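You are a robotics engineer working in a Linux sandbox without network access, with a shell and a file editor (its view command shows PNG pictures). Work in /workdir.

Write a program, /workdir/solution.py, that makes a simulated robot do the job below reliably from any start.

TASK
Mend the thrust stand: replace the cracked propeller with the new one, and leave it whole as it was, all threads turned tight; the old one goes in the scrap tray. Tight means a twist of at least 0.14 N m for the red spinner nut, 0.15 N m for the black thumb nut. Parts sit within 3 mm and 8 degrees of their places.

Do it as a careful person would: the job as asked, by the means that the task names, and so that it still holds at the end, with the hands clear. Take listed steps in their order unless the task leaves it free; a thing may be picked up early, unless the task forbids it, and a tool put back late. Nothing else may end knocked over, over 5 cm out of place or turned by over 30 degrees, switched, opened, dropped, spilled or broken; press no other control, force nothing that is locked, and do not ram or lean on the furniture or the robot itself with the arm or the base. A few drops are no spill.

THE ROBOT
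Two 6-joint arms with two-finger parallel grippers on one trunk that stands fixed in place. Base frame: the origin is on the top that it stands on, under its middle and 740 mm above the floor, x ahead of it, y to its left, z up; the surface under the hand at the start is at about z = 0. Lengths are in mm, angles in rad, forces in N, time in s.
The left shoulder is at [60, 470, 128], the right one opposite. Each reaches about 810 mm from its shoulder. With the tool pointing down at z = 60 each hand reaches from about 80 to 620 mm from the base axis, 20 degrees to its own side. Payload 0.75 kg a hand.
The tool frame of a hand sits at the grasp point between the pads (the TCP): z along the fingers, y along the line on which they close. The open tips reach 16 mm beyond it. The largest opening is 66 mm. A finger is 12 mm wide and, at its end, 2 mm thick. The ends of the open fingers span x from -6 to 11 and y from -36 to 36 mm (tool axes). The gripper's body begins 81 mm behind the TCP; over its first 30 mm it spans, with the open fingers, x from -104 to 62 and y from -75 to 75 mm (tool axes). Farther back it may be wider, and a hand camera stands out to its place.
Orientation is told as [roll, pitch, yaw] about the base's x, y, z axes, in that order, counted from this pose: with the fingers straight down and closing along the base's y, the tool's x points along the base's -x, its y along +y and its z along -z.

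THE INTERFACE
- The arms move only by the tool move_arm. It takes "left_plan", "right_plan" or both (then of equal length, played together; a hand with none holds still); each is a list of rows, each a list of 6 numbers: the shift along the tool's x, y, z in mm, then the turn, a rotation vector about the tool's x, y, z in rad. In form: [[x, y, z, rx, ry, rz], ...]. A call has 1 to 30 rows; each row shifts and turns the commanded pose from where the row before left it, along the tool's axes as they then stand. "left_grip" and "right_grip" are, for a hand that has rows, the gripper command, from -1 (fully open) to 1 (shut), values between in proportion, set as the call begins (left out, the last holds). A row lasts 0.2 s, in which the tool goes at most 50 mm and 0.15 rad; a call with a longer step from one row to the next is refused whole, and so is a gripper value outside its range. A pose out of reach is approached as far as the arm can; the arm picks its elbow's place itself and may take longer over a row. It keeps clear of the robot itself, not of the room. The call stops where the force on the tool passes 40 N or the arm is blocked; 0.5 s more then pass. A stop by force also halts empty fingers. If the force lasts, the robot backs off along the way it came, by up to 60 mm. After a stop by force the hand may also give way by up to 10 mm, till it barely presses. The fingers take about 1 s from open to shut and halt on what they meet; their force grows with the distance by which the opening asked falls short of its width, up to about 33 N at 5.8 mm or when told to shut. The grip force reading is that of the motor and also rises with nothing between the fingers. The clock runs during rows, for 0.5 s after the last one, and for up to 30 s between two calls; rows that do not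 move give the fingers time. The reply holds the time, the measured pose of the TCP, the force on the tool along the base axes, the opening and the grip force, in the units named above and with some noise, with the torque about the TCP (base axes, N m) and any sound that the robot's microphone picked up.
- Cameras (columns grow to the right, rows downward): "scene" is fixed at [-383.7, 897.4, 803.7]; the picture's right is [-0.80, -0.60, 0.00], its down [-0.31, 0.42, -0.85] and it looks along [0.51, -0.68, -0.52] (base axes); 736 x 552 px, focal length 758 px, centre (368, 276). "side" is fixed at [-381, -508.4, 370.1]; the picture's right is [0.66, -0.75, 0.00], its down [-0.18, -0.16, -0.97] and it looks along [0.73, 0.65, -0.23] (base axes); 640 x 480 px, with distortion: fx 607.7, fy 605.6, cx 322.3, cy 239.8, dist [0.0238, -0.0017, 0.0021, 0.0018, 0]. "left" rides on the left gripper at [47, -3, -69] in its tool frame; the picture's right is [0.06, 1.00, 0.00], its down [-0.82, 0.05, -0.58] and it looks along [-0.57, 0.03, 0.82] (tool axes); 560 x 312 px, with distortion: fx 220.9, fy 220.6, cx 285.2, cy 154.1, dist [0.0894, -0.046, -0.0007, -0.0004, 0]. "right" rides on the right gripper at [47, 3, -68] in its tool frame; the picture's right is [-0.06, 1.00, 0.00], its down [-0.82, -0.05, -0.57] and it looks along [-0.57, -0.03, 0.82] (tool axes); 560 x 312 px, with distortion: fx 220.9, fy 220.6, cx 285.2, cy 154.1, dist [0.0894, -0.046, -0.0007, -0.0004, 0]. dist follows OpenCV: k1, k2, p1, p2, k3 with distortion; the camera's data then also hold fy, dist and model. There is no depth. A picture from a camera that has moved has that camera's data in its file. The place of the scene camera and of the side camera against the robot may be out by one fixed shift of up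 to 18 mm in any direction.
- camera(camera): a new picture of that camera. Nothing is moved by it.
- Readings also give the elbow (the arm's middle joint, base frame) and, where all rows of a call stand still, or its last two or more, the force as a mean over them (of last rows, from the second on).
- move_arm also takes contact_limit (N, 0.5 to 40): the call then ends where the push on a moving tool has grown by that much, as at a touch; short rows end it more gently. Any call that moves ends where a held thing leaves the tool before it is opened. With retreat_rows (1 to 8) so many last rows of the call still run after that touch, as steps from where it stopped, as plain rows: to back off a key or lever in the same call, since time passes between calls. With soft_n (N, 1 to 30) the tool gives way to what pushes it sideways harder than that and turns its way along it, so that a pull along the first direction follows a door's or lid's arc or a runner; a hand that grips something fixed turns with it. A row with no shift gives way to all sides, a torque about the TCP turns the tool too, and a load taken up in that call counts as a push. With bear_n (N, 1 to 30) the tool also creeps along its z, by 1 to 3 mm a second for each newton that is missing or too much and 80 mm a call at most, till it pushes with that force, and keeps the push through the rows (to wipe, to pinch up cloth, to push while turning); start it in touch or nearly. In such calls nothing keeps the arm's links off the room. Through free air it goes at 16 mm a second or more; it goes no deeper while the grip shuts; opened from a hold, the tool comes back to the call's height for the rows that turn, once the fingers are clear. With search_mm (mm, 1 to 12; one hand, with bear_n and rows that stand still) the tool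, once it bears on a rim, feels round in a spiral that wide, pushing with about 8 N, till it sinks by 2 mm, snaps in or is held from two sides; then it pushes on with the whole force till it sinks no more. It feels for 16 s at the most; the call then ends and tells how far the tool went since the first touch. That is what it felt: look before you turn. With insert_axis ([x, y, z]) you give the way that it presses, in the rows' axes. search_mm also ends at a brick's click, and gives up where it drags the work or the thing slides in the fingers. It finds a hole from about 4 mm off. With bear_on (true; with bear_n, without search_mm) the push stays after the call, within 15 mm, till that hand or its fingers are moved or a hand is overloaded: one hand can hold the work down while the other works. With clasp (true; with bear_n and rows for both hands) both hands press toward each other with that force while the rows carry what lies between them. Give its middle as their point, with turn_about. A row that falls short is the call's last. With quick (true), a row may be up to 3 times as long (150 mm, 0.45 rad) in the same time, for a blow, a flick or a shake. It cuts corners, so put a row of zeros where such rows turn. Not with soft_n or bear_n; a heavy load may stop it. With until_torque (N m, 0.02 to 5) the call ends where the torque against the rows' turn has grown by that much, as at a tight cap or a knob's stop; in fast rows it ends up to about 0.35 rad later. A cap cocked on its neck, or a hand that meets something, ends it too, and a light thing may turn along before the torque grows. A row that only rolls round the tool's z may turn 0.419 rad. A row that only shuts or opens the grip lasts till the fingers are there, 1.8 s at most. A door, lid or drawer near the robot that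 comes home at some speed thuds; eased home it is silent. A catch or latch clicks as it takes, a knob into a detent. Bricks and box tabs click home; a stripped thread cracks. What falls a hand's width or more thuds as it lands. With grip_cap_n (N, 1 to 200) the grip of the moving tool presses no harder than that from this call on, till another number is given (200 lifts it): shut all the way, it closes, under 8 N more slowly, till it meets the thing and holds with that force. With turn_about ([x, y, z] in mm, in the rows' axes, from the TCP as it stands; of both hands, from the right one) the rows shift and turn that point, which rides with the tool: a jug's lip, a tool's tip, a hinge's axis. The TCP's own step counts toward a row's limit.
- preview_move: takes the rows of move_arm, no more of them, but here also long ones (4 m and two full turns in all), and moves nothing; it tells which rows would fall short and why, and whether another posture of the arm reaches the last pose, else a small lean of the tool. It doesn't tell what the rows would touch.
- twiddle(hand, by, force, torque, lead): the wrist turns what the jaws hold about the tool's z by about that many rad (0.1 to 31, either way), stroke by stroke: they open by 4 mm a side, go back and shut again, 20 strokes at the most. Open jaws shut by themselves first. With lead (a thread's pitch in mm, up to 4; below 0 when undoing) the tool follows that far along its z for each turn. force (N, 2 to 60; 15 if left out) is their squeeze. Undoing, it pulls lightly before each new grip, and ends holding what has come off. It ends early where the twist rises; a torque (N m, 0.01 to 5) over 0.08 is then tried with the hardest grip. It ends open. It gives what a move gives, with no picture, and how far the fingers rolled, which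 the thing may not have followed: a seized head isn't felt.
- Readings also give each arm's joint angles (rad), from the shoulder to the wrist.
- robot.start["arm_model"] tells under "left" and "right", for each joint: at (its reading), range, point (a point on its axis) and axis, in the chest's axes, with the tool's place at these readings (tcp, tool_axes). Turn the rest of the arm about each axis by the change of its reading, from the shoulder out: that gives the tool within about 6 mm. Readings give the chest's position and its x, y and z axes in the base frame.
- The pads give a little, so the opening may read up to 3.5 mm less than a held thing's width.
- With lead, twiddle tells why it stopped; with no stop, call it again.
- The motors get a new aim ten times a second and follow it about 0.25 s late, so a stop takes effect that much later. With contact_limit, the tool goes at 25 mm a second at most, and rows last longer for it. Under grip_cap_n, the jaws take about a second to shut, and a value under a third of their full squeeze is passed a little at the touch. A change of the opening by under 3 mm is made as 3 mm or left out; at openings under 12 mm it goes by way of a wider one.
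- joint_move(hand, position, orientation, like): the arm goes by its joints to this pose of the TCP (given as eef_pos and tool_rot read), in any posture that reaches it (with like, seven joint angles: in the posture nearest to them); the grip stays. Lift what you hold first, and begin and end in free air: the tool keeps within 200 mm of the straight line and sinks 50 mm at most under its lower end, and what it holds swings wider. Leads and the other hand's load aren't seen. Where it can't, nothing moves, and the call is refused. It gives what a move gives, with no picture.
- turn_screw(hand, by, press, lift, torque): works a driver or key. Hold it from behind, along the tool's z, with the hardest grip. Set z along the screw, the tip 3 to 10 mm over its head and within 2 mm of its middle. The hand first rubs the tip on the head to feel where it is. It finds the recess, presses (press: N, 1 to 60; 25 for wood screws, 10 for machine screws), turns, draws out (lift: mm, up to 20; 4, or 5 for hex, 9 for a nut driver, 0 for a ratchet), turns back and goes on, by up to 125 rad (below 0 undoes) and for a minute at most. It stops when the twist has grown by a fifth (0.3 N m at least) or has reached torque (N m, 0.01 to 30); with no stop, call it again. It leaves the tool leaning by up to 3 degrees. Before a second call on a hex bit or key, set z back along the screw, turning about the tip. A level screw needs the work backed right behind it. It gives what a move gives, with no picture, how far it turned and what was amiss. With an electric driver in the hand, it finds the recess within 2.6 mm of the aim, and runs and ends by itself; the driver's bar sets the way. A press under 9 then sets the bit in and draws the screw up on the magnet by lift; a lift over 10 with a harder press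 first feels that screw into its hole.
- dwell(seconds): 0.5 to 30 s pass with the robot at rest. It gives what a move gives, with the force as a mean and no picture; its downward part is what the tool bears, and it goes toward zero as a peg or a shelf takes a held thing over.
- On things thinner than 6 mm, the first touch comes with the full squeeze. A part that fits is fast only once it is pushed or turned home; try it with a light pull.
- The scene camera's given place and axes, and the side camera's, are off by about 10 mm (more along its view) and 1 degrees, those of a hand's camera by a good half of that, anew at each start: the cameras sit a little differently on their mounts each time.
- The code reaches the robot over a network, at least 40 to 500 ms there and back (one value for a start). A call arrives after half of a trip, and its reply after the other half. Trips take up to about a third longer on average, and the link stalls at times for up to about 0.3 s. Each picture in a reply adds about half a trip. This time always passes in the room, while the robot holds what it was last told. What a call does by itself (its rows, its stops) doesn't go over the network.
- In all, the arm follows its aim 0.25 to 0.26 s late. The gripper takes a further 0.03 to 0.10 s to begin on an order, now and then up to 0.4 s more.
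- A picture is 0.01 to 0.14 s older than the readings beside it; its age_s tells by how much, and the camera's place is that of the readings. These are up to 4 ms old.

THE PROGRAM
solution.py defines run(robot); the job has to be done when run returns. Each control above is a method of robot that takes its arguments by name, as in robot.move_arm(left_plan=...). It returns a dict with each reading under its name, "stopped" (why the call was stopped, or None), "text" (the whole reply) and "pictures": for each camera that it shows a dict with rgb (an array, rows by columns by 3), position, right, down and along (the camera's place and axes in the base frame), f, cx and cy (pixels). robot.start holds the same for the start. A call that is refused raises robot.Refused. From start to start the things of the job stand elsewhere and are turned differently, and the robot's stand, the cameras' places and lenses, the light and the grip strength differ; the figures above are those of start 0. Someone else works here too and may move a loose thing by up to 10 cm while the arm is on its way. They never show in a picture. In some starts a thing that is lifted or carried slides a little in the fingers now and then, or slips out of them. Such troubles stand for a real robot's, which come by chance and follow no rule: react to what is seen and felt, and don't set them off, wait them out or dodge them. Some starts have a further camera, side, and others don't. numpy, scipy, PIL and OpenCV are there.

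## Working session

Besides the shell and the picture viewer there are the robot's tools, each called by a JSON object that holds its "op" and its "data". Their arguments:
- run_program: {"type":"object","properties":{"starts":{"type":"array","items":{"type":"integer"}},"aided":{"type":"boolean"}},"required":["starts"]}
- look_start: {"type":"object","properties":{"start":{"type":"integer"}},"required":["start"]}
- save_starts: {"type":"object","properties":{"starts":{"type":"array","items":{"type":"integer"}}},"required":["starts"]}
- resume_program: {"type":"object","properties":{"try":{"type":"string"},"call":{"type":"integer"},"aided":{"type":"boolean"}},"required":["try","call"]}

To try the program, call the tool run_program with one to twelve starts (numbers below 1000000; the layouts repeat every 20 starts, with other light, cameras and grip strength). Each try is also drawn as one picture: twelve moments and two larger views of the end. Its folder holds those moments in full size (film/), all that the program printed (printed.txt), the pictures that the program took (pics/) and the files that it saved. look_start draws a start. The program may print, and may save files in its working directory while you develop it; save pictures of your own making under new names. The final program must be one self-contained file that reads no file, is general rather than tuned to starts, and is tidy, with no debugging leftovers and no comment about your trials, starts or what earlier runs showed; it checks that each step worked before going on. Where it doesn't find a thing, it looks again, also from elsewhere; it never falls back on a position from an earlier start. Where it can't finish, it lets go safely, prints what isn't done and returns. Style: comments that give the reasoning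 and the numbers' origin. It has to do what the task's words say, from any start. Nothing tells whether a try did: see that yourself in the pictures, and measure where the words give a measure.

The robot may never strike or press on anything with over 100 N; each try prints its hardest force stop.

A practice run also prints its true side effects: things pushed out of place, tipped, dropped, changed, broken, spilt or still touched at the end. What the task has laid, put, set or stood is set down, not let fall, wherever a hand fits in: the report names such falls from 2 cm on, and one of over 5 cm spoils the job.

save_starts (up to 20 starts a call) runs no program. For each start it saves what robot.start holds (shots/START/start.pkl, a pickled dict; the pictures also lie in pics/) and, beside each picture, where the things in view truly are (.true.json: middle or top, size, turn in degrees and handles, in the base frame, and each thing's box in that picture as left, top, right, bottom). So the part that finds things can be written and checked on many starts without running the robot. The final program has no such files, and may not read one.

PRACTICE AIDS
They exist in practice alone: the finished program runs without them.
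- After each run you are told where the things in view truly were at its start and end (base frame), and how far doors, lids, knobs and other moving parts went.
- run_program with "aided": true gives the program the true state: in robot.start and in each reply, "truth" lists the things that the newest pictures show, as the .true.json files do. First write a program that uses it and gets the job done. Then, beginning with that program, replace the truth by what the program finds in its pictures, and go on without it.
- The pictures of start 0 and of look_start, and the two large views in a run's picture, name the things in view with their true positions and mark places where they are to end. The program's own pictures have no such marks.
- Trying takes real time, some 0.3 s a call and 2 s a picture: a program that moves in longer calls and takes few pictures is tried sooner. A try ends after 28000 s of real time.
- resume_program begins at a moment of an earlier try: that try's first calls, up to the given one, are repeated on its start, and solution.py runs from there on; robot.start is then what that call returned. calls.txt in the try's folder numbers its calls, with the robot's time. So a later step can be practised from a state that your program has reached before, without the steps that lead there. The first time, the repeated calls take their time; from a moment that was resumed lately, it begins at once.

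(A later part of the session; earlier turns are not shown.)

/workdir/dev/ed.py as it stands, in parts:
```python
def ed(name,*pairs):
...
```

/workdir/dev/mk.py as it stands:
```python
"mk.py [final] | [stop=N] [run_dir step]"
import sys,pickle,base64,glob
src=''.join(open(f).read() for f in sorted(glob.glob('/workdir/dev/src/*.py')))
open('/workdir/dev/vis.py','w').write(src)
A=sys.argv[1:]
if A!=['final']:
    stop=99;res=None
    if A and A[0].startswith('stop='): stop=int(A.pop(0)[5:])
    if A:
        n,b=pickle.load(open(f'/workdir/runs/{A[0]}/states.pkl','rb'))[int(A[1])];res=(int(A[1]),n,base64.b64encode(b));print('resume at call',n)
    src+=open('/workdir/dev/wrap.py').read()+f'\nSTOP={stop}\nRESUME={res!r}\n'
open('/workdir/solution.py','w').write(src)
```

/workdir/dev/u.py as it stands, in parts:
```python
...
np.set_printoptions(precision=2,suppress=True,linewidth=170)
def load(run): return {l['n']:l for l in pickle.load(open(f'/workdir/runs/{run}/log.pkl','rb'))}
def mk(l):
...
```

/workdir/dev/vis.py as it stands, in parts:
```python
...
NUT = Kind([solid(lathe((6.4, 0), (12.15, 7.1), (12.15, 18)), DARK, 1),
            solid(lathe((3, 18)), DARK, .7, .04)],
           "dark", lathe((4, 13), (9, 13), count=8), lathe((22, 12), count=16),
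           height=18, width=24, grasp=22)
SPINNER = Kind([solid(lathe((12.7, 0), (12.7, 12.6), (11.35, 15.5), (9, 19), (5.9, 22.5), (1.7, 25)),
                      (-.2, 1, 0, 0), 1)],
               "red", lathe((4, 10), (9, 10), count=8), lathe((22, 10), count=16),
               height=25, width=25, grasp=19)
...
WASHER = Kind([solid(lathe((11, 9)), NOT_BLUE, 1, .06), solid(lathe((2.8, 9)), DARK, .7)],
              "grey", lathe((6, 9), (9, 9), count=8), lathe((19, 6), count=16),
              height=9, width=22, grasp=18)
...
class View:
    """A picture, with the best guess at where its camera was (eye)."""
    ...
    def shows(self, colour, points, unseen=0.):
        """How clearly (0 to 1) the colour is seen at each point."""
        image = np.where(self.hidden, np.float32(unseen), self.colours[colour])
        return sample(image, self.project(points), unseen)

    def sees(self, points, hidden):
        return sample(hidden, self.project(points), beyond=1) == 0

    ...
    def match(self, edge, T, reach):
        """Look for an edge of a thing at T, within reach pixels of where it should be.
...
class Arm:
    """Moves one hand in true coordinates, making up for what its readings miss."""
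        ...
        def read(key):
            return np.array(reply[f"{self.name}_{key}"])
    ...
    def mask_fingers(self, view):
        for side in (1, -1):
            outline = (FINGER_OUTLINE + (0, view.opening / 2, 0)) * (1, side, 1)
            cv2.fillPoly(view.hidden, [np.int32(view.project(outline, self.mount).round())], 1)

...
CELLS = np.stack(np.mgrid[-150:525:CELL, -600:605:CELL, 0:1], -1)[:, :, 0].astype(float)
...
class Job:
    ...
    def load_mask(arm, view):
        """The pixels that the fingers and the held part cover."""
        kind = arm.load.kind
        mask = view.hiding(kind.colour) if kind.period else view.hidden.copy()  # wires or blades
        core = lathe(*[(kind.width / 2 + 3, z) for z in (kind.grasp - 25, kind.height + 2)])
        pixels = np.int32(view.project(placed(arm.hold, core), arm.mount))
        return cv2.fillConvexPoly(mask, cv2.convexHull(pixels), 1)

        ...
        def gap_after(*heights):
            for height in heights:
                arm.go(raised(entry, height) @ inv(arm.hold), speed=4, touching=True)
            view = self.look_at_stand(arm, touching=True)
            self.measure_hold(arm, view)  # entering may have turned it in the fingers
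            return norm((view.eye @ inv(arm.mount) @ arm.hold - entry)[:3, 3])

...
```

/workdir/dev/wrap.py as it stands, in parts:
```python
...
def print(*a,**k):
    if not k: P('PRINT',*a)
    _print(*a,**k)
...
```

View /workdir/runs/037_start150/film.png

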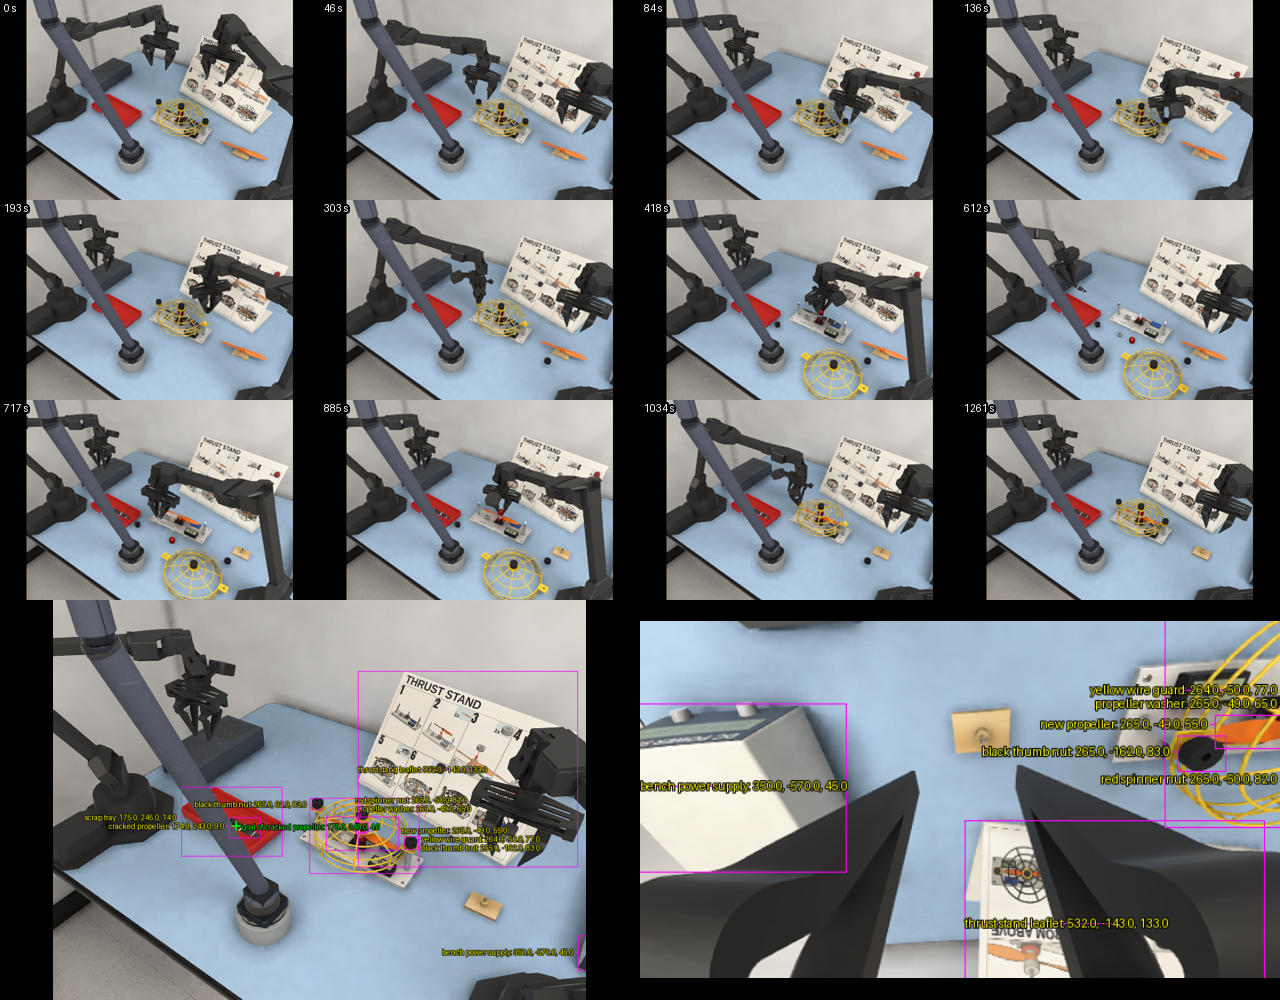

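```bash
cd /workdir/runs/037_start150; grep -E "spot left|found scrap|confirm scrap|found left" dbg.txt | cut -c1-160; grep -A22 "== park left" dbg.txt | cut -c1-170; grep -B2 "confirm scrap" dbg.txt | cut -c1-160
```

```text
[49 70] found scrap tray [178.  243.6  -1.3   0.    0.   -3.6] 
[49 70] spot left thumb nut [160. 100.]
[180 330] spot left thumb nut [160. 100.]
[347 612]    confirm scrap tray True 
[349 614]    confirm scrap tray True 
[564 950] found left thumb nut [160.3 101.5   0.7   0.    0.    0.2] 
[180 330] == park left thumb nut
[180 330] spot left thumb nut [160. 100.]
[181 332]       go l [266.7  65.8 153.    0.2  -0.1 107.4] e [0.9 0.3 0.1] [ 0.3 -0.1  0.4] F [-0.2, 0.8, -1.8] w 22.7 
[182 337]       go l [160.1 100.  153.    0.1   0.2   0. ] e [-0.4 -0.8  3.5] [-0.4 -0.4  0. ] F [1.2, -2.5, 0.1] w 22.7 
[184 339]       go l [160.1 100.   51.7   0.1   0.2   0. ] e [-0.1 -1.1  0.9] [-0.5 -0.4 -0. ] F [-0.6, 0.0, 0.6] w 22.7 
[185 339]    hold left thumb nut [ 1.1  0.  23.5  0.  -0.2 -0. ] hits 53 share 0.65 world [-108.4  147.5   28.6   -0.5   -0.3   -0.3] 
[186 342]       go l [161.2 100.   39.5   0.    0.2   0. ] e [-0.1 -1.3  1.4] [-0.1 -0.2 -0.2] F [-0.1, 0.0, 0.4] w 22.7 
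[187 343]       go l [161.2 100.   31.5   0.    0.2   0. ] e [-0.2  0.4  0.7] [-0.1 -0.2 -0.2] F [-0.8, -1.2, 0.0] w 22.7 
[188 345]       go l [161.2 100.   27.5   0.    0.2   0. ] e [-0.1  0.7  0.6] [0.1 0.3 0.3] F [0.0, 0.1, 1.8] w 22.7 
[189 346]       go l [161.2 100.   24.5   0.    0.2   0. ] e [ 0.2  0.2 -0.1] [0.2 0.3 0.2] F [0.3, 0.5, 5.3] w 22.7 
[190 347]       go l [161.2 100.   22.    0.    0.2   0. ] e [0.2 0.1 2.4] [0.2 0.3 0.2] F [-0.2, 2.3, 8.9] w 22.7 
[191 348]       go l [161.4 100.   25.3   0.3   0.5   0.2] e [-0.6  0.8 -0.5] [ 0.2  0.2 -0.1] F [0.2, -1.6, -1.1] w 22.7 
[193 352]       go l [160.7 100.4  60.3   0.3   0.9   0.2] e [ 0.2  2.6 -1.3] [0.3 0.2 0.2] F [-0.9, -0.5, -2.1] w 38.9 
[194 352]    measure [159.3 101.1   0.7   0.2   0.3   0.2] hits 116 share 0.92
[194 352]    measure [159.3 101.1   0.7   0.2   0.3   0.2] hits 116 share 0.92
[194 352]    confirm left thumb nut True 
[194 352] ######## step 2 guard
[194 352] == take_off guard
[195 354]       go l [160.9 103.  153.    0.6   1.1   0.4] e [ 0.1  0.6 -1. ] [0.1 0.1 0.3] F [0.2, 0.0, -1.5] w 38.9 
[196 357]       go l [220. 340. 200.   0.   0.   0.] e [ 0.7 -0.4  0.6] [-0.7  0.1 -0.4] F [1.3, -1.8, 1.6] w 38.9 
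[197 360]       go r [267.6 -48.8 170.    0.    0.    0.2] e [ 3.9  0.  -2.5] [-0.9  0.2 -0.1] F [-1.4, -2.7, -1.0] w 39.2 
[198 360]    fix right [-0.02  0.19  0.13] [ 0.16 -0.03  0.03]
[198 360]    standfit hits 84 share 0.72
[347 612]    measure [175.4 245.4  -1.8   0.   -0.1  -4.2] hits 120 share 0.79
[347 612]    measure [175.4 245.4  -1.8   0.   -0.1  -4.2] hits 120 share 0.79
[347 612]    confirm scrap tray True 
--
[349 614]    measure [174.2 244.   -1.7  -0.4  -0.   -4.2] hits 107 share 0.89
[349 614]    measure [174.2 244.   -1.7  -0.4  -0.   -4.2] hits 107 share 0.89
[349 614]    confirm scrap tray True 
```

```bash
cd /workdir/runs/037_start149; grep -E "ENTER|comes_up|####|PRINT" dbg.txt | tail -32 | cut -c1-130; cd ../037_start147; grep -B6 -A3 "PRINT guard" dbg.txt | cut -c1-200
```

```text
[245 377]    comes_up False
[251 389]    comes_up False
[259 404]    comes_up False
[268 419]    comes_up False
[274 432]    comes_up False
[283 448]    comes_up False
[291 463]    comes_up True
[309 484] ######## step 4 washer
[338 518] ######## step 5 cracked propeller
[371 561] ######## step 6 new propeller
[398 599] ENTER new propeller True [ -0.6   0.1  67.9  -0.2  -0.2 -90. ]
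[412 616] ENTER new propeller False [  1.4   1.9  79.1   0.6   0.8 -89.9]
[419 624] ENTER new propeller True [ -1.7  -0.2  70.7  -0.1   0.1 -90. ]
[433 641] ENTER new propeller True [ -0.4  -0.3  69.2  -0.1   0.3 -90. ]
[447 658] ENTER new propeller False [  1.4   2.3  78.6   0.7   1.  -90.1]
[454 666] ENTER new propeller False [  2.4   1.1  78.8   0.7   1.1 -89.9]
[461 674] ENTER new propeller True [ -1.    0.4  69.6  -0.1  -0.3 -90.2]
[472 685] ######## step 7 washer
[499 718] ENTER washer True [ 0.1 -0.4 66.4  0.   0.   0. ]
[507 725] ######## step 8 spinner nut
[535 755] ENTER spinner nut True [-0.5  0.  77.1  0.1 -0.  -0.1]
[539 760]    comes_up False
[599 860] ######## step 9 guard
[626 894] ENTER guard True [ 0.1  0.  46.8  0.1 -0.1 -0.2]
[634 903] ######## step 10 left thumb nut
[662 936] ENTER left thumb nut True [ -0.5 112.2  79.9   0.3   0.2   0.1]
[665 941]    comes_up False
[722 1034] ######## step 11 right thumb nut
[731 1045] PRINT right thumb nut: it is no longer where it was seen
[760 1080] ENTER right thumb nut True [  -0.1 -112.    81.7    0.2   -0.1   -0.1]
[763 1083]    comes_up False
[825 1186] PRINT The propeller is replaced and all three nuts are tight.
[540 883]       go r [  68.1 -216.2   96.8    0.1    0.1   -0.3] e [-0.6 -1.4 -0.6] [-0.1  0.1  0.1] F [-0.4, 0.3, -4.0] w 25.1 
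[541 884]       go r [  68.1 -216.2  103.5    0.1    0.1   -0.3] e [-0.2 -1.  -0.6] [-0.   0.2  0.1] F [-0.2, 0.2, -3.5] w 25.1 
[542 884]    hold guard [-0.8 -0.6 84.   0.4  0.7 -0.5] hits 278 share 0.45 world [-196.2 -122.3   18.9   -0.2    1.    -0.2] 
[542 884] == put_on guard
[543 886]       go r [  67.9 -217.1  191.     0.1    0.3   -0.2] e [ 0.8 -0.9 -0.6] [-0.1 -0.4 -0.5] F [0.1, -0.7, -3.3] w 25.1 
[544 888]    !! ['heard: thud', 'stopped in row 4 (right hand): the held thing left the tool; the commanded pose is now the measured one'] stopped in row 4 (right hand): the held thing left the tool; 
[544 888] PRINT guard: it slipped out of the fingers
[544 888] == pick_up guard
[545 889]       go r [ 110.3 -178.   188.     0.     0.     0. ] e [0.9 0.7 0.1] [-0.  -0.3 -0.1] F [1.0, 2.5, 0.0] w 59.6 
[546 889]    measure [  82.1 -208.3   -0.2   -0.1    0.6    2.1] hits 474 share 0.67
```

```bash
cd /workdir/runs/037_start149; awk '/step 6 new/,/step 7 washer/' dbg.txt | grep -v "^\[[0-9]* [0-9]*\]    measure" | sed -n 8,75p | cut -c1-175
```

```text
[376 573]       go r [ 262.6 -321.2   97.3    0.     0.    94.8] e [-0.8 -0.1 -1.3] [ 0.2  0.3 -0.3] F [-1.2, -0.9, -1.1] w 32.8 
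[377 575]       go r [ 262.6 -321.2   69.3    0.     0.    94.8] e [ 1.5  0.8 -0.4] [ 0.2 -0.4  0.4] F [0.4, -0.3, 1.2] w 32.8 
[378 575]    confirm new propeller True 
[379 576]       go r [ 263.2 -324.2   50.6    0.     0.    94.6] e [-0.2  0.9 -0.3] [0.4 0.1 0.2] F [-0.4, 0.7, 0.5] w 32.8 
[380 576]    confirm new propeller True 
[381 578]       go r [ 262.7 -325.    42.5    0.     0.    94.5] e [1.1 0.1 1.6] [-0.2  0.1 -0.8] F [1.1, -0.7, 1.9] w 32.8 
[382 579]       go r [ 262.7 -325.    36.5    0.     0.    94.5] e [0.9 0.5 0.6] [-0.  -0.1 -0.2] F [1.2, -0.1, 1.5] w 32.8 
[383 580]       go r [ 262.7 -325.    36.5    0.     0.    94.5] e [-0.2  0.4  0.6] [0.  0.  0.3] F [1.6, 1.9, 0.0] w 32.8 
[384 582]    closed new propeller 16.8 33.3 [ 0.7  0.  18.1  0.1 -0.  90.3] 
[385 583]       go r [ 262.1 -324.3   43.7    0.    -0.1   94.9] e [ 0.1 -0.5 -0.9] [ 0.1 -0.3  0.1] F [1.7, 0.0, -2.3] w 16.8 
[386 584]       go r [ 262.1 -324.3   50.4    0.    -0.1   94.9] e [-1.3 -1.3 -0.2] [-0.2  0.4 -0. ] F [-0.5, -0.1, -1.4] w 16.8 
[387 585]       go r [ 262.1 -324.3   57.1    0.    -0.1   94.9] e [-0.9 -0.1 -1. ] [-0.3  0.3 -0.1] F [0.7, -0.9, -1.4] w 16.8 
[388 585]    hold new propeller [ 0.7  0.  15.5  1.  -0.3 90.5] hits 131 share 0.62 world [  -0.4 -280.    40.2   -1.1   -0.     3.7] 
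[388 585] == put_on new propeller
[389 587]       go r [ 261.2 -324.4  121.5    0.3    0.1   94.8] e [-1.4 -0.3  0.6] [-0.  -0.1 -0.2] F [-0.1, -0.7, -2.4] w 16.8 
[390 592]       go r [259.1 -46.5 114.5   0.3  -1.    1.1] e [ 0.2  1.4 -1.5] [-0.5 -0.2  0.2] F [-0.8, 0.1, 1.4] w 16.8 
[391 592]    fix right [-0.01 -0.15  0.07] [ 0.14  0.07 -0.03]
[391 592]    standfit hits 311 share 0.68
[392 593]       go r [258.7 -46.5 106.5   0.3  -1.    1.1] e [-1.   1.   0.4] [-0.1  0.1  0.3] F [1.4, 2.6, -0.3] w 16.8 
[393 593]    fix right [ 0.03  0.08 -0.19] [0.04 0.05 0.01]
[393 593]    standfit hits 312 share 0.67
[393 593]    hold new propeller [ 0.4 -0.  15.8  1.1 -0.4 90.5] hits 133 share 0.63 world [ -0.9   1.1  91.1  -0.3  -0.2 -89.8] 
[394 595]       go r [258.3 -46.5 101.8   0.4  -1.1   1.1] e [1.4 0.3 0. ] [-0.  -0.4 -0.3] F [1.5, 2.1, -0.6] w 16.8 
[395 596]       go r [258.3 -46.5  97.8   0.4  -1.1   1.1] e [-0.4 -0.1 -2.5] [-0.3  0.2  0.2] F [0.8, 0.4, 1.0] w 16.8 
[396 597]       go r [258.3 -46.5  94.3   0.4  -1.1   1.1] e [-0.6 -0.6 -1.6] [-0.1  0.2  0.2] F [1.5, 3.0, -0.6] w 16.8 
[397 598]       go r [258.3 -46.5  89.8   0.4  -1.1   1.1] e [-0.4 -0.6 -1.8] [-0.2  0.2 -0. ] F [-0.4, -1.1, 1.3] w 16.8 
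[398 599]       go r [258.3 -46.5  84.8   0.4  -1.1   1.1] e [-0.1  0.2 -1.1] [-0.2  0.2 -0. ] F [-0.7, -0.5, 1.9] w 16.8 
[398 599] ENTER new propeller True [ -0.6   0.1  67.9  -0.2  -0.2 -90. ]
[399 600]       go r [258.7 -46.5  77.8   0.4  -1.1   1.1] e [-1.  -0.5 -2.7] [-0.2  0.2  0. ] F [-0.7, 0.7, 0.4] w 16.8 
[401 603]       go r [258.7 -46.3  69.8   0.4  -1.1  91.1] e [ 0.9 -1.4 -1.3] [-0.1 -0.  -0.2] F [-0.1, 1.3, 5.5] w 16.8 
[402 603]    standfit hits 85 share 0.60
[402 603]    hold new propeller [ 0.6 -0.  15.8  1.2 -0.3 90.5] hits 103 share 0.49 world [ 0.9 -3.  52.3 -0.3  0.2 -0.2] 
[403 604]       go r [258.7 -46.1  65.8   0.2  -1.2  91.1] e [ 1.1 -1.5  2.6] [-0.1  0.2 -0.2] F [-0.5, -2.8, 11.7] w 16.8 
[404 605]       go r [258.7 -46.1  62.8   0.2  -1.2  91.1] e [ 1.1 -1.5  5.6] [-0.1  0.  -0.3] F [-1.3, -3.4, 13.7] w 16.8 
[405 605]    standfit hits 85 share 0.60
[405 605]    hold new propeller [ 0.6  0.  15.8  1.5 -0.2 90.4] hits 106 share 0.50 world [ 0.9 -3.  52.1 -0.5  0.2 -0.2] 
[405 605] SLIDE False
[406 610]       go r [258.4 -46.4 106.8   0.2  -1.5   1.1] e [ 0.4 -3.2 -3.1] [-0.6 -0.  -0.1] F [0.2, 0.4, -1.8] w 16.8 
[407 610]    fix right [-0.05 -0.04  0.09] [ 0.1  -0.03 -0.01]
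[407 610]    standfit hits 302 share 0.67
[407 610]    hold new propeller [ 0.4  0.  16.   1.5 -0.3 90.4] hits 133 share 0.63 world [  0.2  -3.2  87.9   0.   -0.6 -90.2] 
[408 611]       go r [258.2 -46.5 102.    0.3  -1.5   1.1] e [-0.5 -0.4 -1.4] [-0.3  0.4 -0.3] F [-0.9, -2.9, -0.2] w 16.8 
[409 612]       go r [258.2 -46.5  98.    0.3  -1.5   1.1] e [0.7 1.5 0.3] [ 0.3 -0.   0.3] F [2.1, 3.2, -0.3] w 16.8 
[410 613]       go r [258.2 -46.5  94.5   0.3  -1.5   1.1] e [1.4 0.7 1.8] [ 0.1 -0.3 -0.2] F [0.1, -0.7, 1.2] w 16.8 
[411 614]       go r [258.2 -46.5  90.    0.3  -1.5   1.1] e [1.6 1.1 5.1] [ 0.4 -0.4 -0.1] F [0.3, -0.2, 11.1] w 16.8 
[412 616]       go r [258.2 -46.5  85.    0.3  -1.5   1.1] e [ 1.6  1.6 10.1] [ 0.8 -0.5  0.1] F [0.0, -3.2, 14.4] w 16.8 
[412 616] ENTER new propeller False [  1.4   1.9  79.1   0.6   0.8 -89.9]
[413 617]       go r [257.1 -46.5 107.    0.3  -1.5   1.1] e [-0.7 -1.2 -1.8] [ 0.2  0.1 -0. ] F [0.9, 0.4, -3.1] w 16.8 
[414 617]    fix right [ 0.25 -0.24 -0.2 ] [ 0.04  0.05 -0.02]
[414 617]    standfit hits 309 share 0.67
[414 617]    hold new propeller [ 0.2 -0.  16.1  1.5 -0.3 90.4] hits 134 share 0.64 world [ -2.   -0.9  88.9  -0.1   0.2 -90. ] 
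[415 619]       go r [256.9 -46.5 102.1   0.3  -1.5   1.1] e [0.2 1.  1.3] [ 0.  -0.3 -0.1] F [-0.8, -2.0, 1.0] w 16.8 
[416 620]       go r [256.9 -46.5  98.1   0.3  -1.5   1.1] e [-0.5  2.2  0. ] [0.  0.1 0.4] F [-0.6, -1.4, 1.1] w 16.8 
[417 621]       go r [256.9 -46.5  94.6   0.3  -1.5   1.1] e [0.3 1.1 0.2] [0.  0.2 0.1] F [1.1, 3.1, -0.3] w 16.8 
[418 622]       go r [256.9 -46.5  90.1   0.3  -1.5   1.1] e [ 0.7 -0.   1.4] [ 0.1 -0.2 -0.3] F [-0.7, -0.3, 0.5] w 16.8 
[419 624]       go r [256.9 -46.5  85.1   0.3  -1.5   1.1] e [-0.2 -0.3  1.7] [0.1 0.1 0. ] F [-0.3, 1.4, 2.0] w 16.8 
[419 624] ENTER new propeller True [ -1.7  -0.2  70.7  -0.1   0.1 -90. ]
[420 625]       go r [258.4 -46.5  78.1   0.3  -1.5   1.1] e [-0.5 -0.4  2. ] [-0.1  0.3  0.1] F [0.5, 1.0, 0.9] w 16.8 
[422 628]       go r [258.7 -46.6  70.1   0.3  -1.5  91.1] e [ 0.8 -1.4  1.9] [-0.  -0.2 -0.2] F [0.3, 0.4, 1.2] w 16.8 
[423 628]    standfit hits 86 share 0.60
[423 628]    hold new propeller [ 0.2 -0.  16.1  1.6 -0.  90.4] hits 102 share 0.48 world [ 0.7 -2.7 55.7 -0.2  0.2 -0.2] 
[424 629]       go r [258.6 -46.6  66.1  -0.   -1.6  91.1] e [ 1.  -1.8  2.1] [ 0.  -0.1 -0.2] F [-0.2, -1.4, 7.0] w 16.8 
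[425 630]       go r [258.6 -46.6  63.1  -0.   -1.6  91.1] e [ 1.  -1.6  5.1] [ 0.1 -0.   0.1] F [0.0, -1.8, 9.7] w 16.8 
[426 630]    standfit hits 85 share 0.59
[426 630]    hold new propeller [ 0.2 -0.  16.3  1.5  0.1 90.4] hits 103 share 0.49 world [ 1.  -2.8 51.9  0.1  0.   0.1] 
[426 630] SLIDE False
[427 635]       go r [258.6 -47.3 107.3  -0.1  -1.5   1.1] e [ 0.7 -2.  -1.5] [-0.5  0.2 -0.3] F [-0.2, -1.2, -2.1] w 16.8 
[428 635]    fix right [ 0.09 -0.05  0.15] [ 0.06 -0.05 -0.02]
```

```bash
cd /workdir/runs; python - <<'EOF'
import re,glob,numpy as np
R={}
for f in sorted(glob.glob('0[23]*/dbg.txt')):
    L=open(f).read().split('\n');last=[]
    for l in L:
        m=re.search(r'hold (.*?) \[.*world \[(.*?)\]',l)
        if m: last.append((m.group(1),[float(x) for x in m.group(2).split()][:3]))
        if 'ENTER' in l: last=[]
        if 'SLIDE' in l and last:
            n,w=last[-1];z={'guard':36,'washer':60,'new propeller':50}[n]
            R.setdefault(n,[]).append((f[:13],'True' in l,len(last),np.hypot(w[0],w[1]),w[2]-z,last[0][1][2]-z))
for n,v in R.items():
    a=np.array([x[3:] for x in v if x[1]])
    print(n,len(a),'lat max %.1f'%a[:,0].max(),'dz %.1f..%.1f'%(a[:,1].min(),a[:,1].max()),'first dz %.1f..%.1f'%(a[:,2].min(),a[:,2].max()), 'p95 lat %.1f'%np.percentile(a[:,0],95))
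    for x in v:
        if not x[1]: print('   FALSE',x[0],x[2],np.round(x[3:],1))
EOF
```

```text
new propeller 42 lat max 2.8 dz -0.5..2.0 first dz 0.6..6.5 p95 lat 2.3
   FALSE 024_start106/ 1 [ 3.8 17.3 17.3]
   FALSE 024_start106/ 1 [5.3 9.5 9.5]
   FALSE 024_start106/ 1 [ 2.8 15.1 15.1]
   FALSE 024_start106/ 1 [5.3 9.5 9.5]
   FALSE 024_start106/ 1 [5.8 9.6 9.6]
   FALSE 024_start106/ 1 [5.6 9.6 9.6]
   FALSE 024_start106/ 1 [5.1 8.3 8.3]
   FALSE 024_start106/ 1 [5.2 8.5 8.5]
   FALSE 024_start106/ 1 [ 2.4 16.  16. ]
   FALSE 024_start106/ 1 [5.3 9.1 9.1]
   FALSE 024_start106/ 1 [ 2.6 14.9 14.9]
   FALSE 024_start106/ 1 [ 2.2 14.7 14.7]
   FALSE 024_start106/ 1 [5.3 9.6 9.6]
   FALSE 024_start106/ 1 [ 1.7 14.8 14.8]
   FALSE 024_start114/ 2 [2.  5.9 6.2]
   FALSE 024_start114/ 2 [2.  5.9 5.9]
   FALSE 024_start114/ 2 [2.  5.7 5.8]
   FALSE 024_start114/ 2 [2.1 5.6 5.7]
   FALSE 024_start114/ 2 [2.  5.6 5.6]
   FALSE 024_start114/ 2 [2.2 5.6 5.7]
   FALSE 024_start114/ 2 [2.2 5.6 5.6]
   FALSE 024_start114/ 2 [2.1 5.6 5.7]
   FALSE 037_start149/ 2 [3.1 2.1 2.3]
   FALSE 037_start149/ 2 [3.  1.9 5.7]
   FALSE 037_start149/ 2 [3.1 1.9 2.9]
washer 41 lat max 1.5 dz 0.1..1.9 first dz 1.5..5.2 p95 lat 1.4
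guard 40 lat max 1.4 dz -0.7..0.6 first dz 1.4..6.8 p95 lat 1.3
   FALSE 023_start67/d 1 [ 2.7 10.7 10.7]
```

```bash
cd /workdir/dev; cat > margins.py <<'EOF'
import re,glob,sys,numpy as np
from collections import defaultdict
R=defaultdict(list)
for f in sorted(sum([glob.glob(f'/workdir/runs/{a}*/dbg.txt') for a in sys.argv[1:]],[])):
    run=f.split('/')[-2];L=open(f).read().split('\n');ms=[];mode=None;turns=[]
    for i,l in enumerate(L):
        def add(k,v): R[k].append((v,run))
        if '== ' in l: mode=l.split('== ')[1]
        if '== screw_on' in l: turns=[]
        if ' turn ' in l and mode.startswith('screw_on'): turns.append(float(l.split(' turn ')[1].split()[0]))
        if ('####' in l or 'PRINT The' in l) and turns: add('left '+mode.split()[-2],6-sum(turns)/2/np.pi);turns=[]
        if 'calib' in l: add('calib share',float(l.split()[-1]))
        if ' sight ' in l: add('sight share',float(re.findall(r'[0-9.]+\)?\)$',l)[0].strip(')')))
        if '   measure' in l: ms.append((float(l.split()[-1]),float(l.split()[-3])))
        elif 'confirm' in l:
            if 'True' in l:
                n=l.split('confirm ')[1].split(' True')[0].replace('left ','').replace('right ','');add('confirm share '+n,max(ms)[0]);add('confirm hits '+n,max(ms)[1])
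            else: add('confirm False',(l.split('confirm ')[1],mode,max(ms)))
            ms=[]
        elif ' found ' in l:
            n=l.split('found ')[1].split(' [')[0].replace('left ','').replace('right ','');g=[m for m in ms if m[1]>35];add('find share '+n,max(g)[0]);add('find hits '+n,max(g)[1]);ms=[]
        else: ms=[]
        if 'onshaft' in l: add('onshaft '+mode.split()[0],float(l.split()[-1]))
        m=re.search(r'closed (.*?) ([0-9.]+) ([0-9.]+) \[',l)
        if m: add('closed '+m.group(1).replace('left ','').replace('right ',''),float(m.group(2)));add('gripforce',float(m.group(3)))
        m=re.search(r'hold (.*?) \[(.*?)\] hits (\S+) share (\S+)',l)
        if m:
            n=m.group(1).replace('left ','').replace('right ','');v=[float(x) for x in m.group(2).split()]
            if mode.startswith('pick_up') and n in('thumb nut','washer','spinner nut'): add('askew deg',np.hypot(v[3],v[4]))
for k in sorted(R):
    if k=='confirm False':
        for v in R[k]: print('  ',v)
        continue
    v=sorted(R[k]);print('%-34s n %4d  min %7.2f %7.2f (%s)  med %7.2f  max %7.2f (%s)'%(k,len(v),v[0][0],v[1][0],v[0][1][-3:],v[len(v)//2][0],v[-1][0],v[-1][1][-3:]))
EOF
python margins.py 034 037
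```

```text
askew deg                          n   91  min    0.00    0.00 (133)  med    0.32  max    1.00 (134)
calib share                        n   48  min    0.69    0.74 (151)  med    0.82  max    0.91 (149)
closed cracked propeller           n   23  min   16.40   16.70 (140)  med   16.80  max   17.00 (137)
closed guard                       n   48  min   25.00   25.00 (132)  med   25.10  max   25.50 (142)
closed new propeller               n   23  min   15.90   16.60 (150)  med   16.80  max   17.00 (137)
closed spinner nut                 n  342  min   22.90   22.90 (140)  med   23.90  max   25.00 (151)
closed thumb nut                   n  653  min   21.10   21.10 (134)  med   22.40  max   23.00 (148)
closed washer                      n   46  min   19.40   20.60 (133)  med   20.80  max   20.90 (149)
   (('left thumb nut False ', 'pick_up left thumb nut', (0.0, 0.0)), '034_start120')
   (('washer False ', 'pick_up washer', (0.0, 0.0)), '034_start136')
   (('spinner nut False ', 'pick_up spinner nut', (0.0, 0.0)), '037_start140')
   (('spinner nut False ', 'pick_up spinner nut', (0.0, 0.0)), '037_start142')
   (('spinner nut False ', 'pick_up spinner nut', (0.0, 0.0)), '037_start144')
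   (('right thumb nut False ', 'pick_up right thumb nut', (0.0, 0.0)), '037_start149')
confirm hits cracked propeller     n   23  min  131.00  131.00 (120)  med  144.00  max  164.00 (144)
confirm hits guard                 n   73  min  365.00  371.00 (135)  med  438.00  max  537.00 (143)
confirm hits new propeller         n   46  min   94.00  101.00 (148)  med  140.00  max  167.00 (147)
confirm hits scrap tray            n   46  min   65.00   66.00 (120)  med  118.00  max  133.00 (144)
confirm hits spinner nut           n   69  min   68.00   70.00 (128)  med   85.00  max   93.00 (120)
confirm hits thumb nut             n  144  min   85.00   87.00 (135)  med  114.00  max  122.00 (120)
confirm hits washer                n   69  min   58.00   62.00 (136)  med   82.00  max   89.00 (144)
confirm share cracked propeller    n   23  min    0.53    0.58 (140)  med    0.62  max    0.71 (144)
confirm share guard                n   73  min    0.63    0.64 (140)  med    0.67  max    0.73 (149)
confirm share new propeller        n   46  min    0.38    0.43 (148)  med    0.58  max    0.67 (147)
confirm share scrap tray           n   46  min    0.63    0.64 (120)  med    0.81  max    0.91 (215)
confirm share spinner nut          n   69  min    0.62    0.64 (128)  med    0.76  max    0.84 (140)
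confirm share thumb nut            n  144  min    0.68    0.70 (135)  med    0.91  max    0.97 (120)
confirm share washer               n   69  min    0.61    0.66 (136)  med    0.88  max    0.95 (144)
find hits guard                    n   25  min  468.00  474.00 (139)  med  630.00  max  709.00 (150)
find hits new propeller            n   46  min  138.00  139.00 (138)  med  172.00  max  194.00 (147)
find hits scrap tray               n   23  min  208.00  212.00 (149)  med  243.00  max  295.00 (215)
find hits spinner nut              n   26  min   75.00   80.00 (142)  med   89.00  max  100.00 (143)
find hits thumb nut                n   51  min   67.00   94.00 (149)  med  122.00  max  123.00 (150)
find hits washer                   n   24  min   73.00   77.00 (134)  med   88.00  max   91.00 (140)
find share guard                   n   25  min    0.47    0.57 (143)  med    0.70  max    0.78 (136)
find share new propeller           n   46  min    0.50    0.50 (138)  med    0.63  max    0.70 (151)
find share scrap tray              n   23  min    0.58    0.67 (149)  med    0.88  max    0.95 (139)
find share spinner nut             n   26  min    0.76    0.78 (133)  med    0.84  max    0.91 (142)
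find share thumb nut               n   51  min    0.75    0.77 (134)  med    0.97  max    0.99 (150)
find share washer                  n   24  min    0.78    0.82 (134)  med    0.94  max    0.97 (140)
gripforce                          n 1135  min   30.60   30.60 (137)  med   33.00  max   33.90 (136)
left spinner                       n   23  min   -0.19   -0.13 (140)  med   -0.02  max    0.02 (143)
left thumb                         n   44  min   -0.22   -0.21 (133)  med   -0.13  max   -0.08 (132)
onshaft put_on                     n   23  min   -0.04   -0.01 (135)  med    0.00  max    0.03 (140)
onshaft take_off                   n   23  min   -0.01   -0.01 (136)  med   -0.00  max    0.01 (141)
sight share                        n   96  min    0.34    0.36 (205)  med    0.55  max    0.66 (138)
```

```bash
cd /workdir/runs; for d in 022_* 023_* 026_* 034_* 037_*; do t=$(grep -v -E "^end|^The propeller|^Not done" $d/printed.txt | cut -c1-90 | tr '\n' '|'); [ -n "$t" ] && echo "$d: ${t:0:260}"; done
```

```text
022_start40: guard: it is not on its seat|guard: the fingers did not meet it|guard: the fingers did not meet it|guard: it does not come up|guard: the fingers did not meet it|Stopped: the guard failed 5 times|
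022_start53: washer: it is no longer where it was seen|
022_start58: guard: it slipped out of the fingers|
023_start60: right thumb nut: it slipped out of the fingers|
023_start63: right thumb nut: it is no longer where it was seen|
023_start70: washer: it is no longer where it was seen|
023_start71: guard: it slipped out of the fingers|
026_start120: Stopped: there is no room to put the left thumb nut down|
026_start121: washer: it slipped out of the fingers|
034_start120: left thumb nut: it is no longer where it was seen|left thumb nut: the fingers did not meet it|left thumb nut: the fingers did not meet it|left thumb nut: the fingers did not meet it|left thumb nut: the fingers did not meet it|Stopped: the left thumb nut failed
034_start132: right thumb nut: it slipped out of the fingers|guard: it slipped out of the fingers|
034_start136: washer: it is no longer where it was seen|
034_start205: Stopped: the new propeller is not to be found|
037_start140: spinner nut: it is no longer where it was seen|
037_start142: spinner nut: it is no longer where it was seen|
037_start144: spinner nut: it is no longer where it was seen|
037_start147: guard: it slipped out of the fingers|
037_start149: right thumb nut: it is no longer where it was seen|
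```

```bash
cd /workdir/dev; diff -rq src src_v5 && echo "src unchanged"; cat ed.py; grep -n "gap_after\|near = norm" src/e_job.py; for r in 023_start60 034_start132; do echo $r; grep -B4 -A14 "PRINT right thumb nut: it slipped" ../runs/$r/dbg.txt | grep -E "go |found|!!" | cut -c1-150; done
```

```text
src unchanged
def ed(name,*pairs):
    import glob
    p=glob.glob(f'/workdir/dev/src/{name}*')[0];s=open(p).read()
    for a,b in zip(pairs[::2],pairs[1::2]):
        if isinstance(a,tuple):
            i=s.index(a[0]);j=s.index(a[1],i) if a[1] else len(s);s=s[:i]+b+s[j:]
        else:
            assert s.count(a)==1,(s.count(a),a);s=s.replace(a,b)
    open(p,'w').write(s)
282:            near = norm(CELLS - part.spot[:3, 3], axis=-1) < max(part.kind.footprint[0][1] - 5, 30)
570:        def gap_after(*heights):
578:        return gap_after(4) < 9 and gap_after(0, -3) < 3.5
023_start60
[103 167]       go r [ 262.9  -61.1  153.     0.    -0.6 -126.5] e [ 0.4 -0.2  0.8] [-0.1 -0.1  0.1] F [-0.1, -0.2, -0.6] w 21.4 
[105 173]       go r [ 160.9 -100.   153.     0.    -0.2   -0. ] e [-0.2 -0.4  2. ] [ 0.2 -0.4  0.3] F [0.5, 2.8, -0.4] w 21.4 
[107 175]    !! ['stopped in row 6 (right hand): the held thing left the tool; the commanded pose is now the measured one'] stopped in row 6 (right ha
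[109 180]       go r [ 160.2 -100.4  153.     0.3   -0.4    0.1] e [-0.8 -1.6 -3.2] [-0.4  0.3  0.3] F [-0.8, 0.0, -1.3] w 40.0 
[110 181]       go r [ 139.4 -100.1  123.     0.     0.     0. ] e [1.3 3.  0.6] [ 0.2 -0.2  0.1] F [0.6, 0.1, 1.6] w 66.0 
[111 181] found right thumb nut [159.2 -98.1  -0.4   0.    0.    0.1] 
[112 182]       go r [159.2 -98.1  81.6   0.    0.    0. ] e [ 1.  -1.2 -0.7] [ 0.3 -0.1 -0.1] F [-0.3, 0.6, 1.2] w 39.1 
[113 184]       go r [159.2 -98.1  53.6   0.    0.    0. ] e [-0.5 -0.4  0.5] [ 0.3 -0.1 -0. ] F [0.0, 0.0, 2.2] w 39.1 
[115 186]       go r [159.1 -98.7  36.9   0.    0.    0. ] e [-0.5  0.5  0. ] [-0.2  0.1 -0.1] F [-0.1, -0.1, 1.4] w 39.1 
034_start132
[112 185]       go r [ 266.5 -160.7  153.     0.5   -1.  -134.9] e [-0.2 -0.4 -0.7] [-0.   0.1  0. ] F [-0.2, 0.1, -2.3] w 21.2 
[114 190]    !! ['heard: thud', 'stopped in row 12 (right hand): the held thing left the tool; the commanded pose is now the measured one'] stopped in
[115 192]       go r [ 180.1 -287.8  123.     0.     0.     0. ] e [0.6 1.1 0.5] [ 0.2  0.1 -0.4] F [0.9, -0.3, 1.7] w 66.1 
[116 192] found right thumb nut [ 200.3 -287.    -0.8    0.     0.     0.3] 
[117 193]       go r [ 200.3 -287.    81.2    0.     0.     0. ] e [0.  0.1 0.7] [-0.3 -0.2  0.1] F [-0.8, 0.9, 1.4] w 39.1 
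[118 195]       go r [ 200.3 -287.    53.2    0.     0.     0. ] e [-1.   0.8 -0.8] [-0.1  0.2  0.3] F [0.4, 1.4, 0.2] w 39.1 
[120 197]       go r [ 199.8 -286.9   36.1    0.     0.     0. ] e [0.8 0.9 1.1] [ 0.2 -0.   0.1] F [-0.7, 0.6, 1.3] w 39.1 
```

```bash
cd /workdir/dev; export OMP_NUM_THREADS=1 OPENBLAS_NUM_THREADS=1; cat u.py; cat > pk.py <<'EOF'
import re,glob,pickle,sys,numpy as np,cv2
from types import SimpleNamespace as NS
from vis import *
K={'thumb nut':NUT,'spinner nut':SPINNER,'washer':WASHER}
for d in sorted(glob.glob('/workdir/runs/03[47]_*')):
    L=open(d+'/dbg.txt').read().split('\n');log=pickle.load(open(d+'/log.pkl','rb'));out=[];mode=''
    for l in L:
        if '== ' in l: mode=l
        m=re.match(r'\[(\d+) \d+\] spot (.*) \[(.*)\]',l)
        if m and 'park' in mode and 'guard' not in l:
            n=int(m.group(1));spot=np.array([float(x) for x in m.group(3).split()]+[0]);e=next(e for e in log if e['n']>n)
            v=View(dict(e['p'],rgb=cv2.imdecode(e['p']['rgb'],1)),e['gains']);v.eye=e['T'];v.opening=e['w']
            arm=NS(mount=e['mount'],hold=e['hold'],load=NS(kind=K[m.group(2).replace('left ','').replace('right ','')]));Arm.mask_fingers(arm,v)
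            t=v.sees(CELLS,Job.load_mask(arm,v))&(v.shows('table',CELLS)==0);r=norm(CELLS-spot,axis=-1)
            out.append('%s %d/%d/%d'%(m.group(2)[:2],(t&(r<30)).sum(),(t&(r<40)).sum(),(t&(r<45)).sum()))
    print(d[-3:],' '.join(out))
EOF
python pk.py
```

```text
"helpers for new-style logs"
from vis import *
import pickle,json,time,sys
np.set_printoptions(precision=2,suppress=True,linewidth=170)
def load(run): return {l['n']:l for l in pickle.load(open(f'/workdir/runs/{run}/log.pkl','rb'))}
def mk(l):
    p=dict(l['p']);p['rgb']=cv2.imdecode(p['rgb'],1)
    v=View(p,l['gains']);v.eye=l['T'];v.opening=l['w'];v.reading=l['read']
    for sg in(1,-1): cv2.fillPoly(v.hidden,[np.int32(v.project((FINGER_OUTLINE+(0,v.opening/2,0))*(1,sg,1),l['mount']))],1)
    return v
def sh(T): return np.r_[T[:3,3],np.degrees(Rotation.from_matrix(T[:3,:3]).as_euler('xyz'))]
def draw(v,edges,T,k=1):
    im=cv2.resize(v.picture['rgb'],None,fx=k,fy=k,interpolation=cv2.INTER_CUBIC);im[cv2.resize(v.hidden,None,fx=k,fy=k)>0]//=2
    for e in edges:
        for u in v.project(placed(T,e.trace(v,inv(T)@v.eye)[0])): cv2.circle(im,tuple((((u+.5)*k-.5)*8).round().clip(-1e5,1e5).astype(int)),4,(0,255,0),-1,cv2.LINE_AA,3)
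    return im
def sheet(ims,cols=3,out='/tmp/m.png'):
    ims=list(ims)
    while len(ims)%cols: ims.append(ims[0]*0)
    cv2.imwrite(out,np.vstack([np.hstack(ims[i:i+cols]) for i in range(0,len(ims),cols)])[...,::-1])
120 ri 0/0/0 le 0/0/1 sp 0/0/0 wa 0/0/0
128 ri 0/0/0 le 0/0/0 sp 0/0/0 wa 0/0/0Traceback (most recent call last):
  File "/workdir/dev/pk.py", line 14, in <module>
    t=v.sees(CELLS,Job.load_mask(arm,v))&(v.shows('table',CELLS)==0);r=norm(CELLS-spot,axis=-1)
                   ~~~~~~~~~~~~~^^^^^^^
  File "/workdir/dev/vis.py", line 969, in load_mask
    pixels = np.int32(view.project(placed(arm.hold, core), arm.mount))
                                   ~~~~~~^^^^^^^^^^^^^^^^
  File "/workdir/dev/vis.py", line 85, in placed
    return np.asarray(points, float) @ T[:3, :3].T + T[:3, 3]
                                       ~^^^^^^^^
TypeError: 'NoneType' object is not subscriptable
```

```bash
cd /workdir/dev; export OMP_NUM_THREADS=1 OPENBLAS_NUM_THREADS=1; sed -i "s/^            v=View(dict/            if e['hold'] is None: continue\n            v=View(dict/" pk.py; python pk.py
```

```text
120 ri 0/0/0 le 0/0/1 sp 0/0/0 wa 0/0/0
128 ri 0/0/0 le 0/0/0 sp 0/0/0 wa 0/0/0
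132 ri 0/0/0 le 0/0/0 sp 0/0/0 wa 0/0/0
133 ri 0/0/0 le 0/0/0 sp 0/0/0 wa 0/0/0
134 ri 0/0/0 le 0/0/0 sp 0/0/0 wa 0/0/0
135 ri 0/0/0 le 0/0/0 sp 0/0/0 wa 0/0/0
136 ri 0/0/0 le 0/0/1 sp 0/0/0 wa 0/0/0
137 ri 0/0/0 le 0/0/0 sp 0/0/0 wa 0/0/0
138 ri 0/0/0 le 0/0/0 sp 0/0/0 wa 0/0/0
139 ri 0/0/0 le 0/0/0 sp 0/0/0 wa 0/0/0
205 
215 ri 0/0/0 le 0/0/0 sp 0/0/0 wa 0/0/0
140 ri 0/0/0 le 0/0/7 sp 0/0/0 wa 0/0/0
141 ri 0/0/0 le 0/0/0 sp 0/0/0 wa 0/0/0
142 ri 0/0/0 le 0/0/0 sp 0/0/0 wa 0/0/0
143 ri 0/0/0 le 0/0/0 sp 0/0/0 wa 0/0/0
144 ri 0/0/0 le 0/0/0 sp 0/0/0 wa 0/0/0
145 ri 0/0/0 le 0/0/0 sp 0/0/0 wa 0/0/0
146 ri 0/0/0 le 0/0/0 sp 0/0/0 wa 0/0/0
147 ri 0/0/0 le 0/0/0 sp 0/0/0 wa 0/0/0
148 ri 0/0/0 le 0/0/0 sp 0/0/0 wa 0/0/0
149 ri 0/0/0 le 0/0/0 sp 0/0/0 wa 0/0/0
150 ri 0/0/0 le 0/14/28 sp 0/0/0 wa 0/0/0
151 ri 0/0/0 le 0/0/0 sp 0/0/0 wa 0/0/0
```

```bash
cd /workdir/dev; python - <<'EOF'
from ed import ed
ed('e_',
'ATTEMPTS = 5\n','ATTEMPTS = 5\nFINGER_ROOM = 45  # the open, flaring fingers need this much bare table round a part\n',
'margins.append(room - 45)  # for the open fingers','margins.append(room - FINGER_ROOM)',
'max(part.kind.footprint[0][1] - 5, 30)','max(part.kind.footprint[0][1] - 5, FINGER_ROOM)',
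'''            return norm((view.eye @ inv(arm.mount) @ arm.hold - entry)[:3, 3])

        # A guard with one tab caught on top of its stud stays 11 mm up.
        return gap_after(4) < 9 and gap_after(0, -3) < 3.5
''','''            return norm((view.eye @ inv(arm.mount) @ arm.hold - entry)[:3, 3] * (.4, .4, 1))

        # A seated part may seem 2 mm high and 3 mm aside. One that has missed its pin is
        # 11 mm aside, and a guard with one tab caught on top of its stud as far up.
        return gap_after(4) < 9 and gap_after(0, -3) < 3.5
''')
EOF
python mk.py stop=2 037_start150 1
```

```text
resume at call 122
```

{"op": "resume_program", "data": {"try": "037_start150", "call": 122}}

```text
start 150: the program ran to its end; ended at 357 s after 75 calls; force stops 0; side effects: none; picture: runs/038_start150/film.png
truly, at the start (base frame, mm): new propeller middle [265.0, -325.0, 23.0], turned -86.0 degrees; propeller washer middle [265.0, -50.0, 65.0], turned -90.0 degrees; yellow wire guard middle [265.0, -50.0, 77.0], turned -90.0 degrees; red spinner nut middle [265.0, -50.0, 82.0], turned -90.0 degrees; black thumb nut middle [265.0, 62.0, 83.0], turned -90.0 degrees; black thumb nut middle [265.0, -162.0, 83.0], turned -90.0 degrees; cracked propeller middle [265.0, -50.0, 55.0], turned -90.0 degrees; scrap top [175.0, 241.0, 4.0], turned -93.0 degrees; thrust stand leaflet middle [532.0, -143.0, 133.0], turned -102.0 degrees; scrap tray middle [175.0, 241.0, 14.0], turned -93.0 degrees
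truly, at the end (base frame, mm): new propeller middle [265.0, -325.0, 23.0], turned -86.0 degrees; propeller washer middle [265.0, -50.0, 65.0], turned -90.0 degrees; yellow wire guard middle [265.0, -50.0, 77.0], turned -90.0 degrees; red spinner nut middle [265.0, -50.0, 82.0], turned -90.0 degrees; black thumb nut middle [159.0, 78.0, 9.0], turned -1.0 degrees; black thumb nut middle [193.0, -295.0, 9.0], turned -115.0 degrees; cracked propeller middle [265.0, -50.0, 55.0], turned -90.0 degrees; scrap top [175.0, 241.0, 4.0], turned -93.0 degrees; scrap tray middle [175.0, 241.0, 14.0], turned -93.0 degrees; bench power supply middle [350.0, -570.0, 45.0], turned -90.0 degrees; thrust stand leaflet middle [532.0, -143.0, 133.0], turned -102.0 degrees
end 197 356.0 real 373
```

```bash
cd /workdir/dev; python - <<'EOF'
from ed import ed
ed('e_','''    except (Setback, GiveUp) as trouble:
        print(f"Stopped: {trouble}")''','''    except (Setback, GiveUp, robot.Refused) as trouble:
        print(f"Stopped: {trouble}")''')
EOF
python mk.py; tail -2 ../solution.py
```

```text
STOP=99
RESUME=None
```

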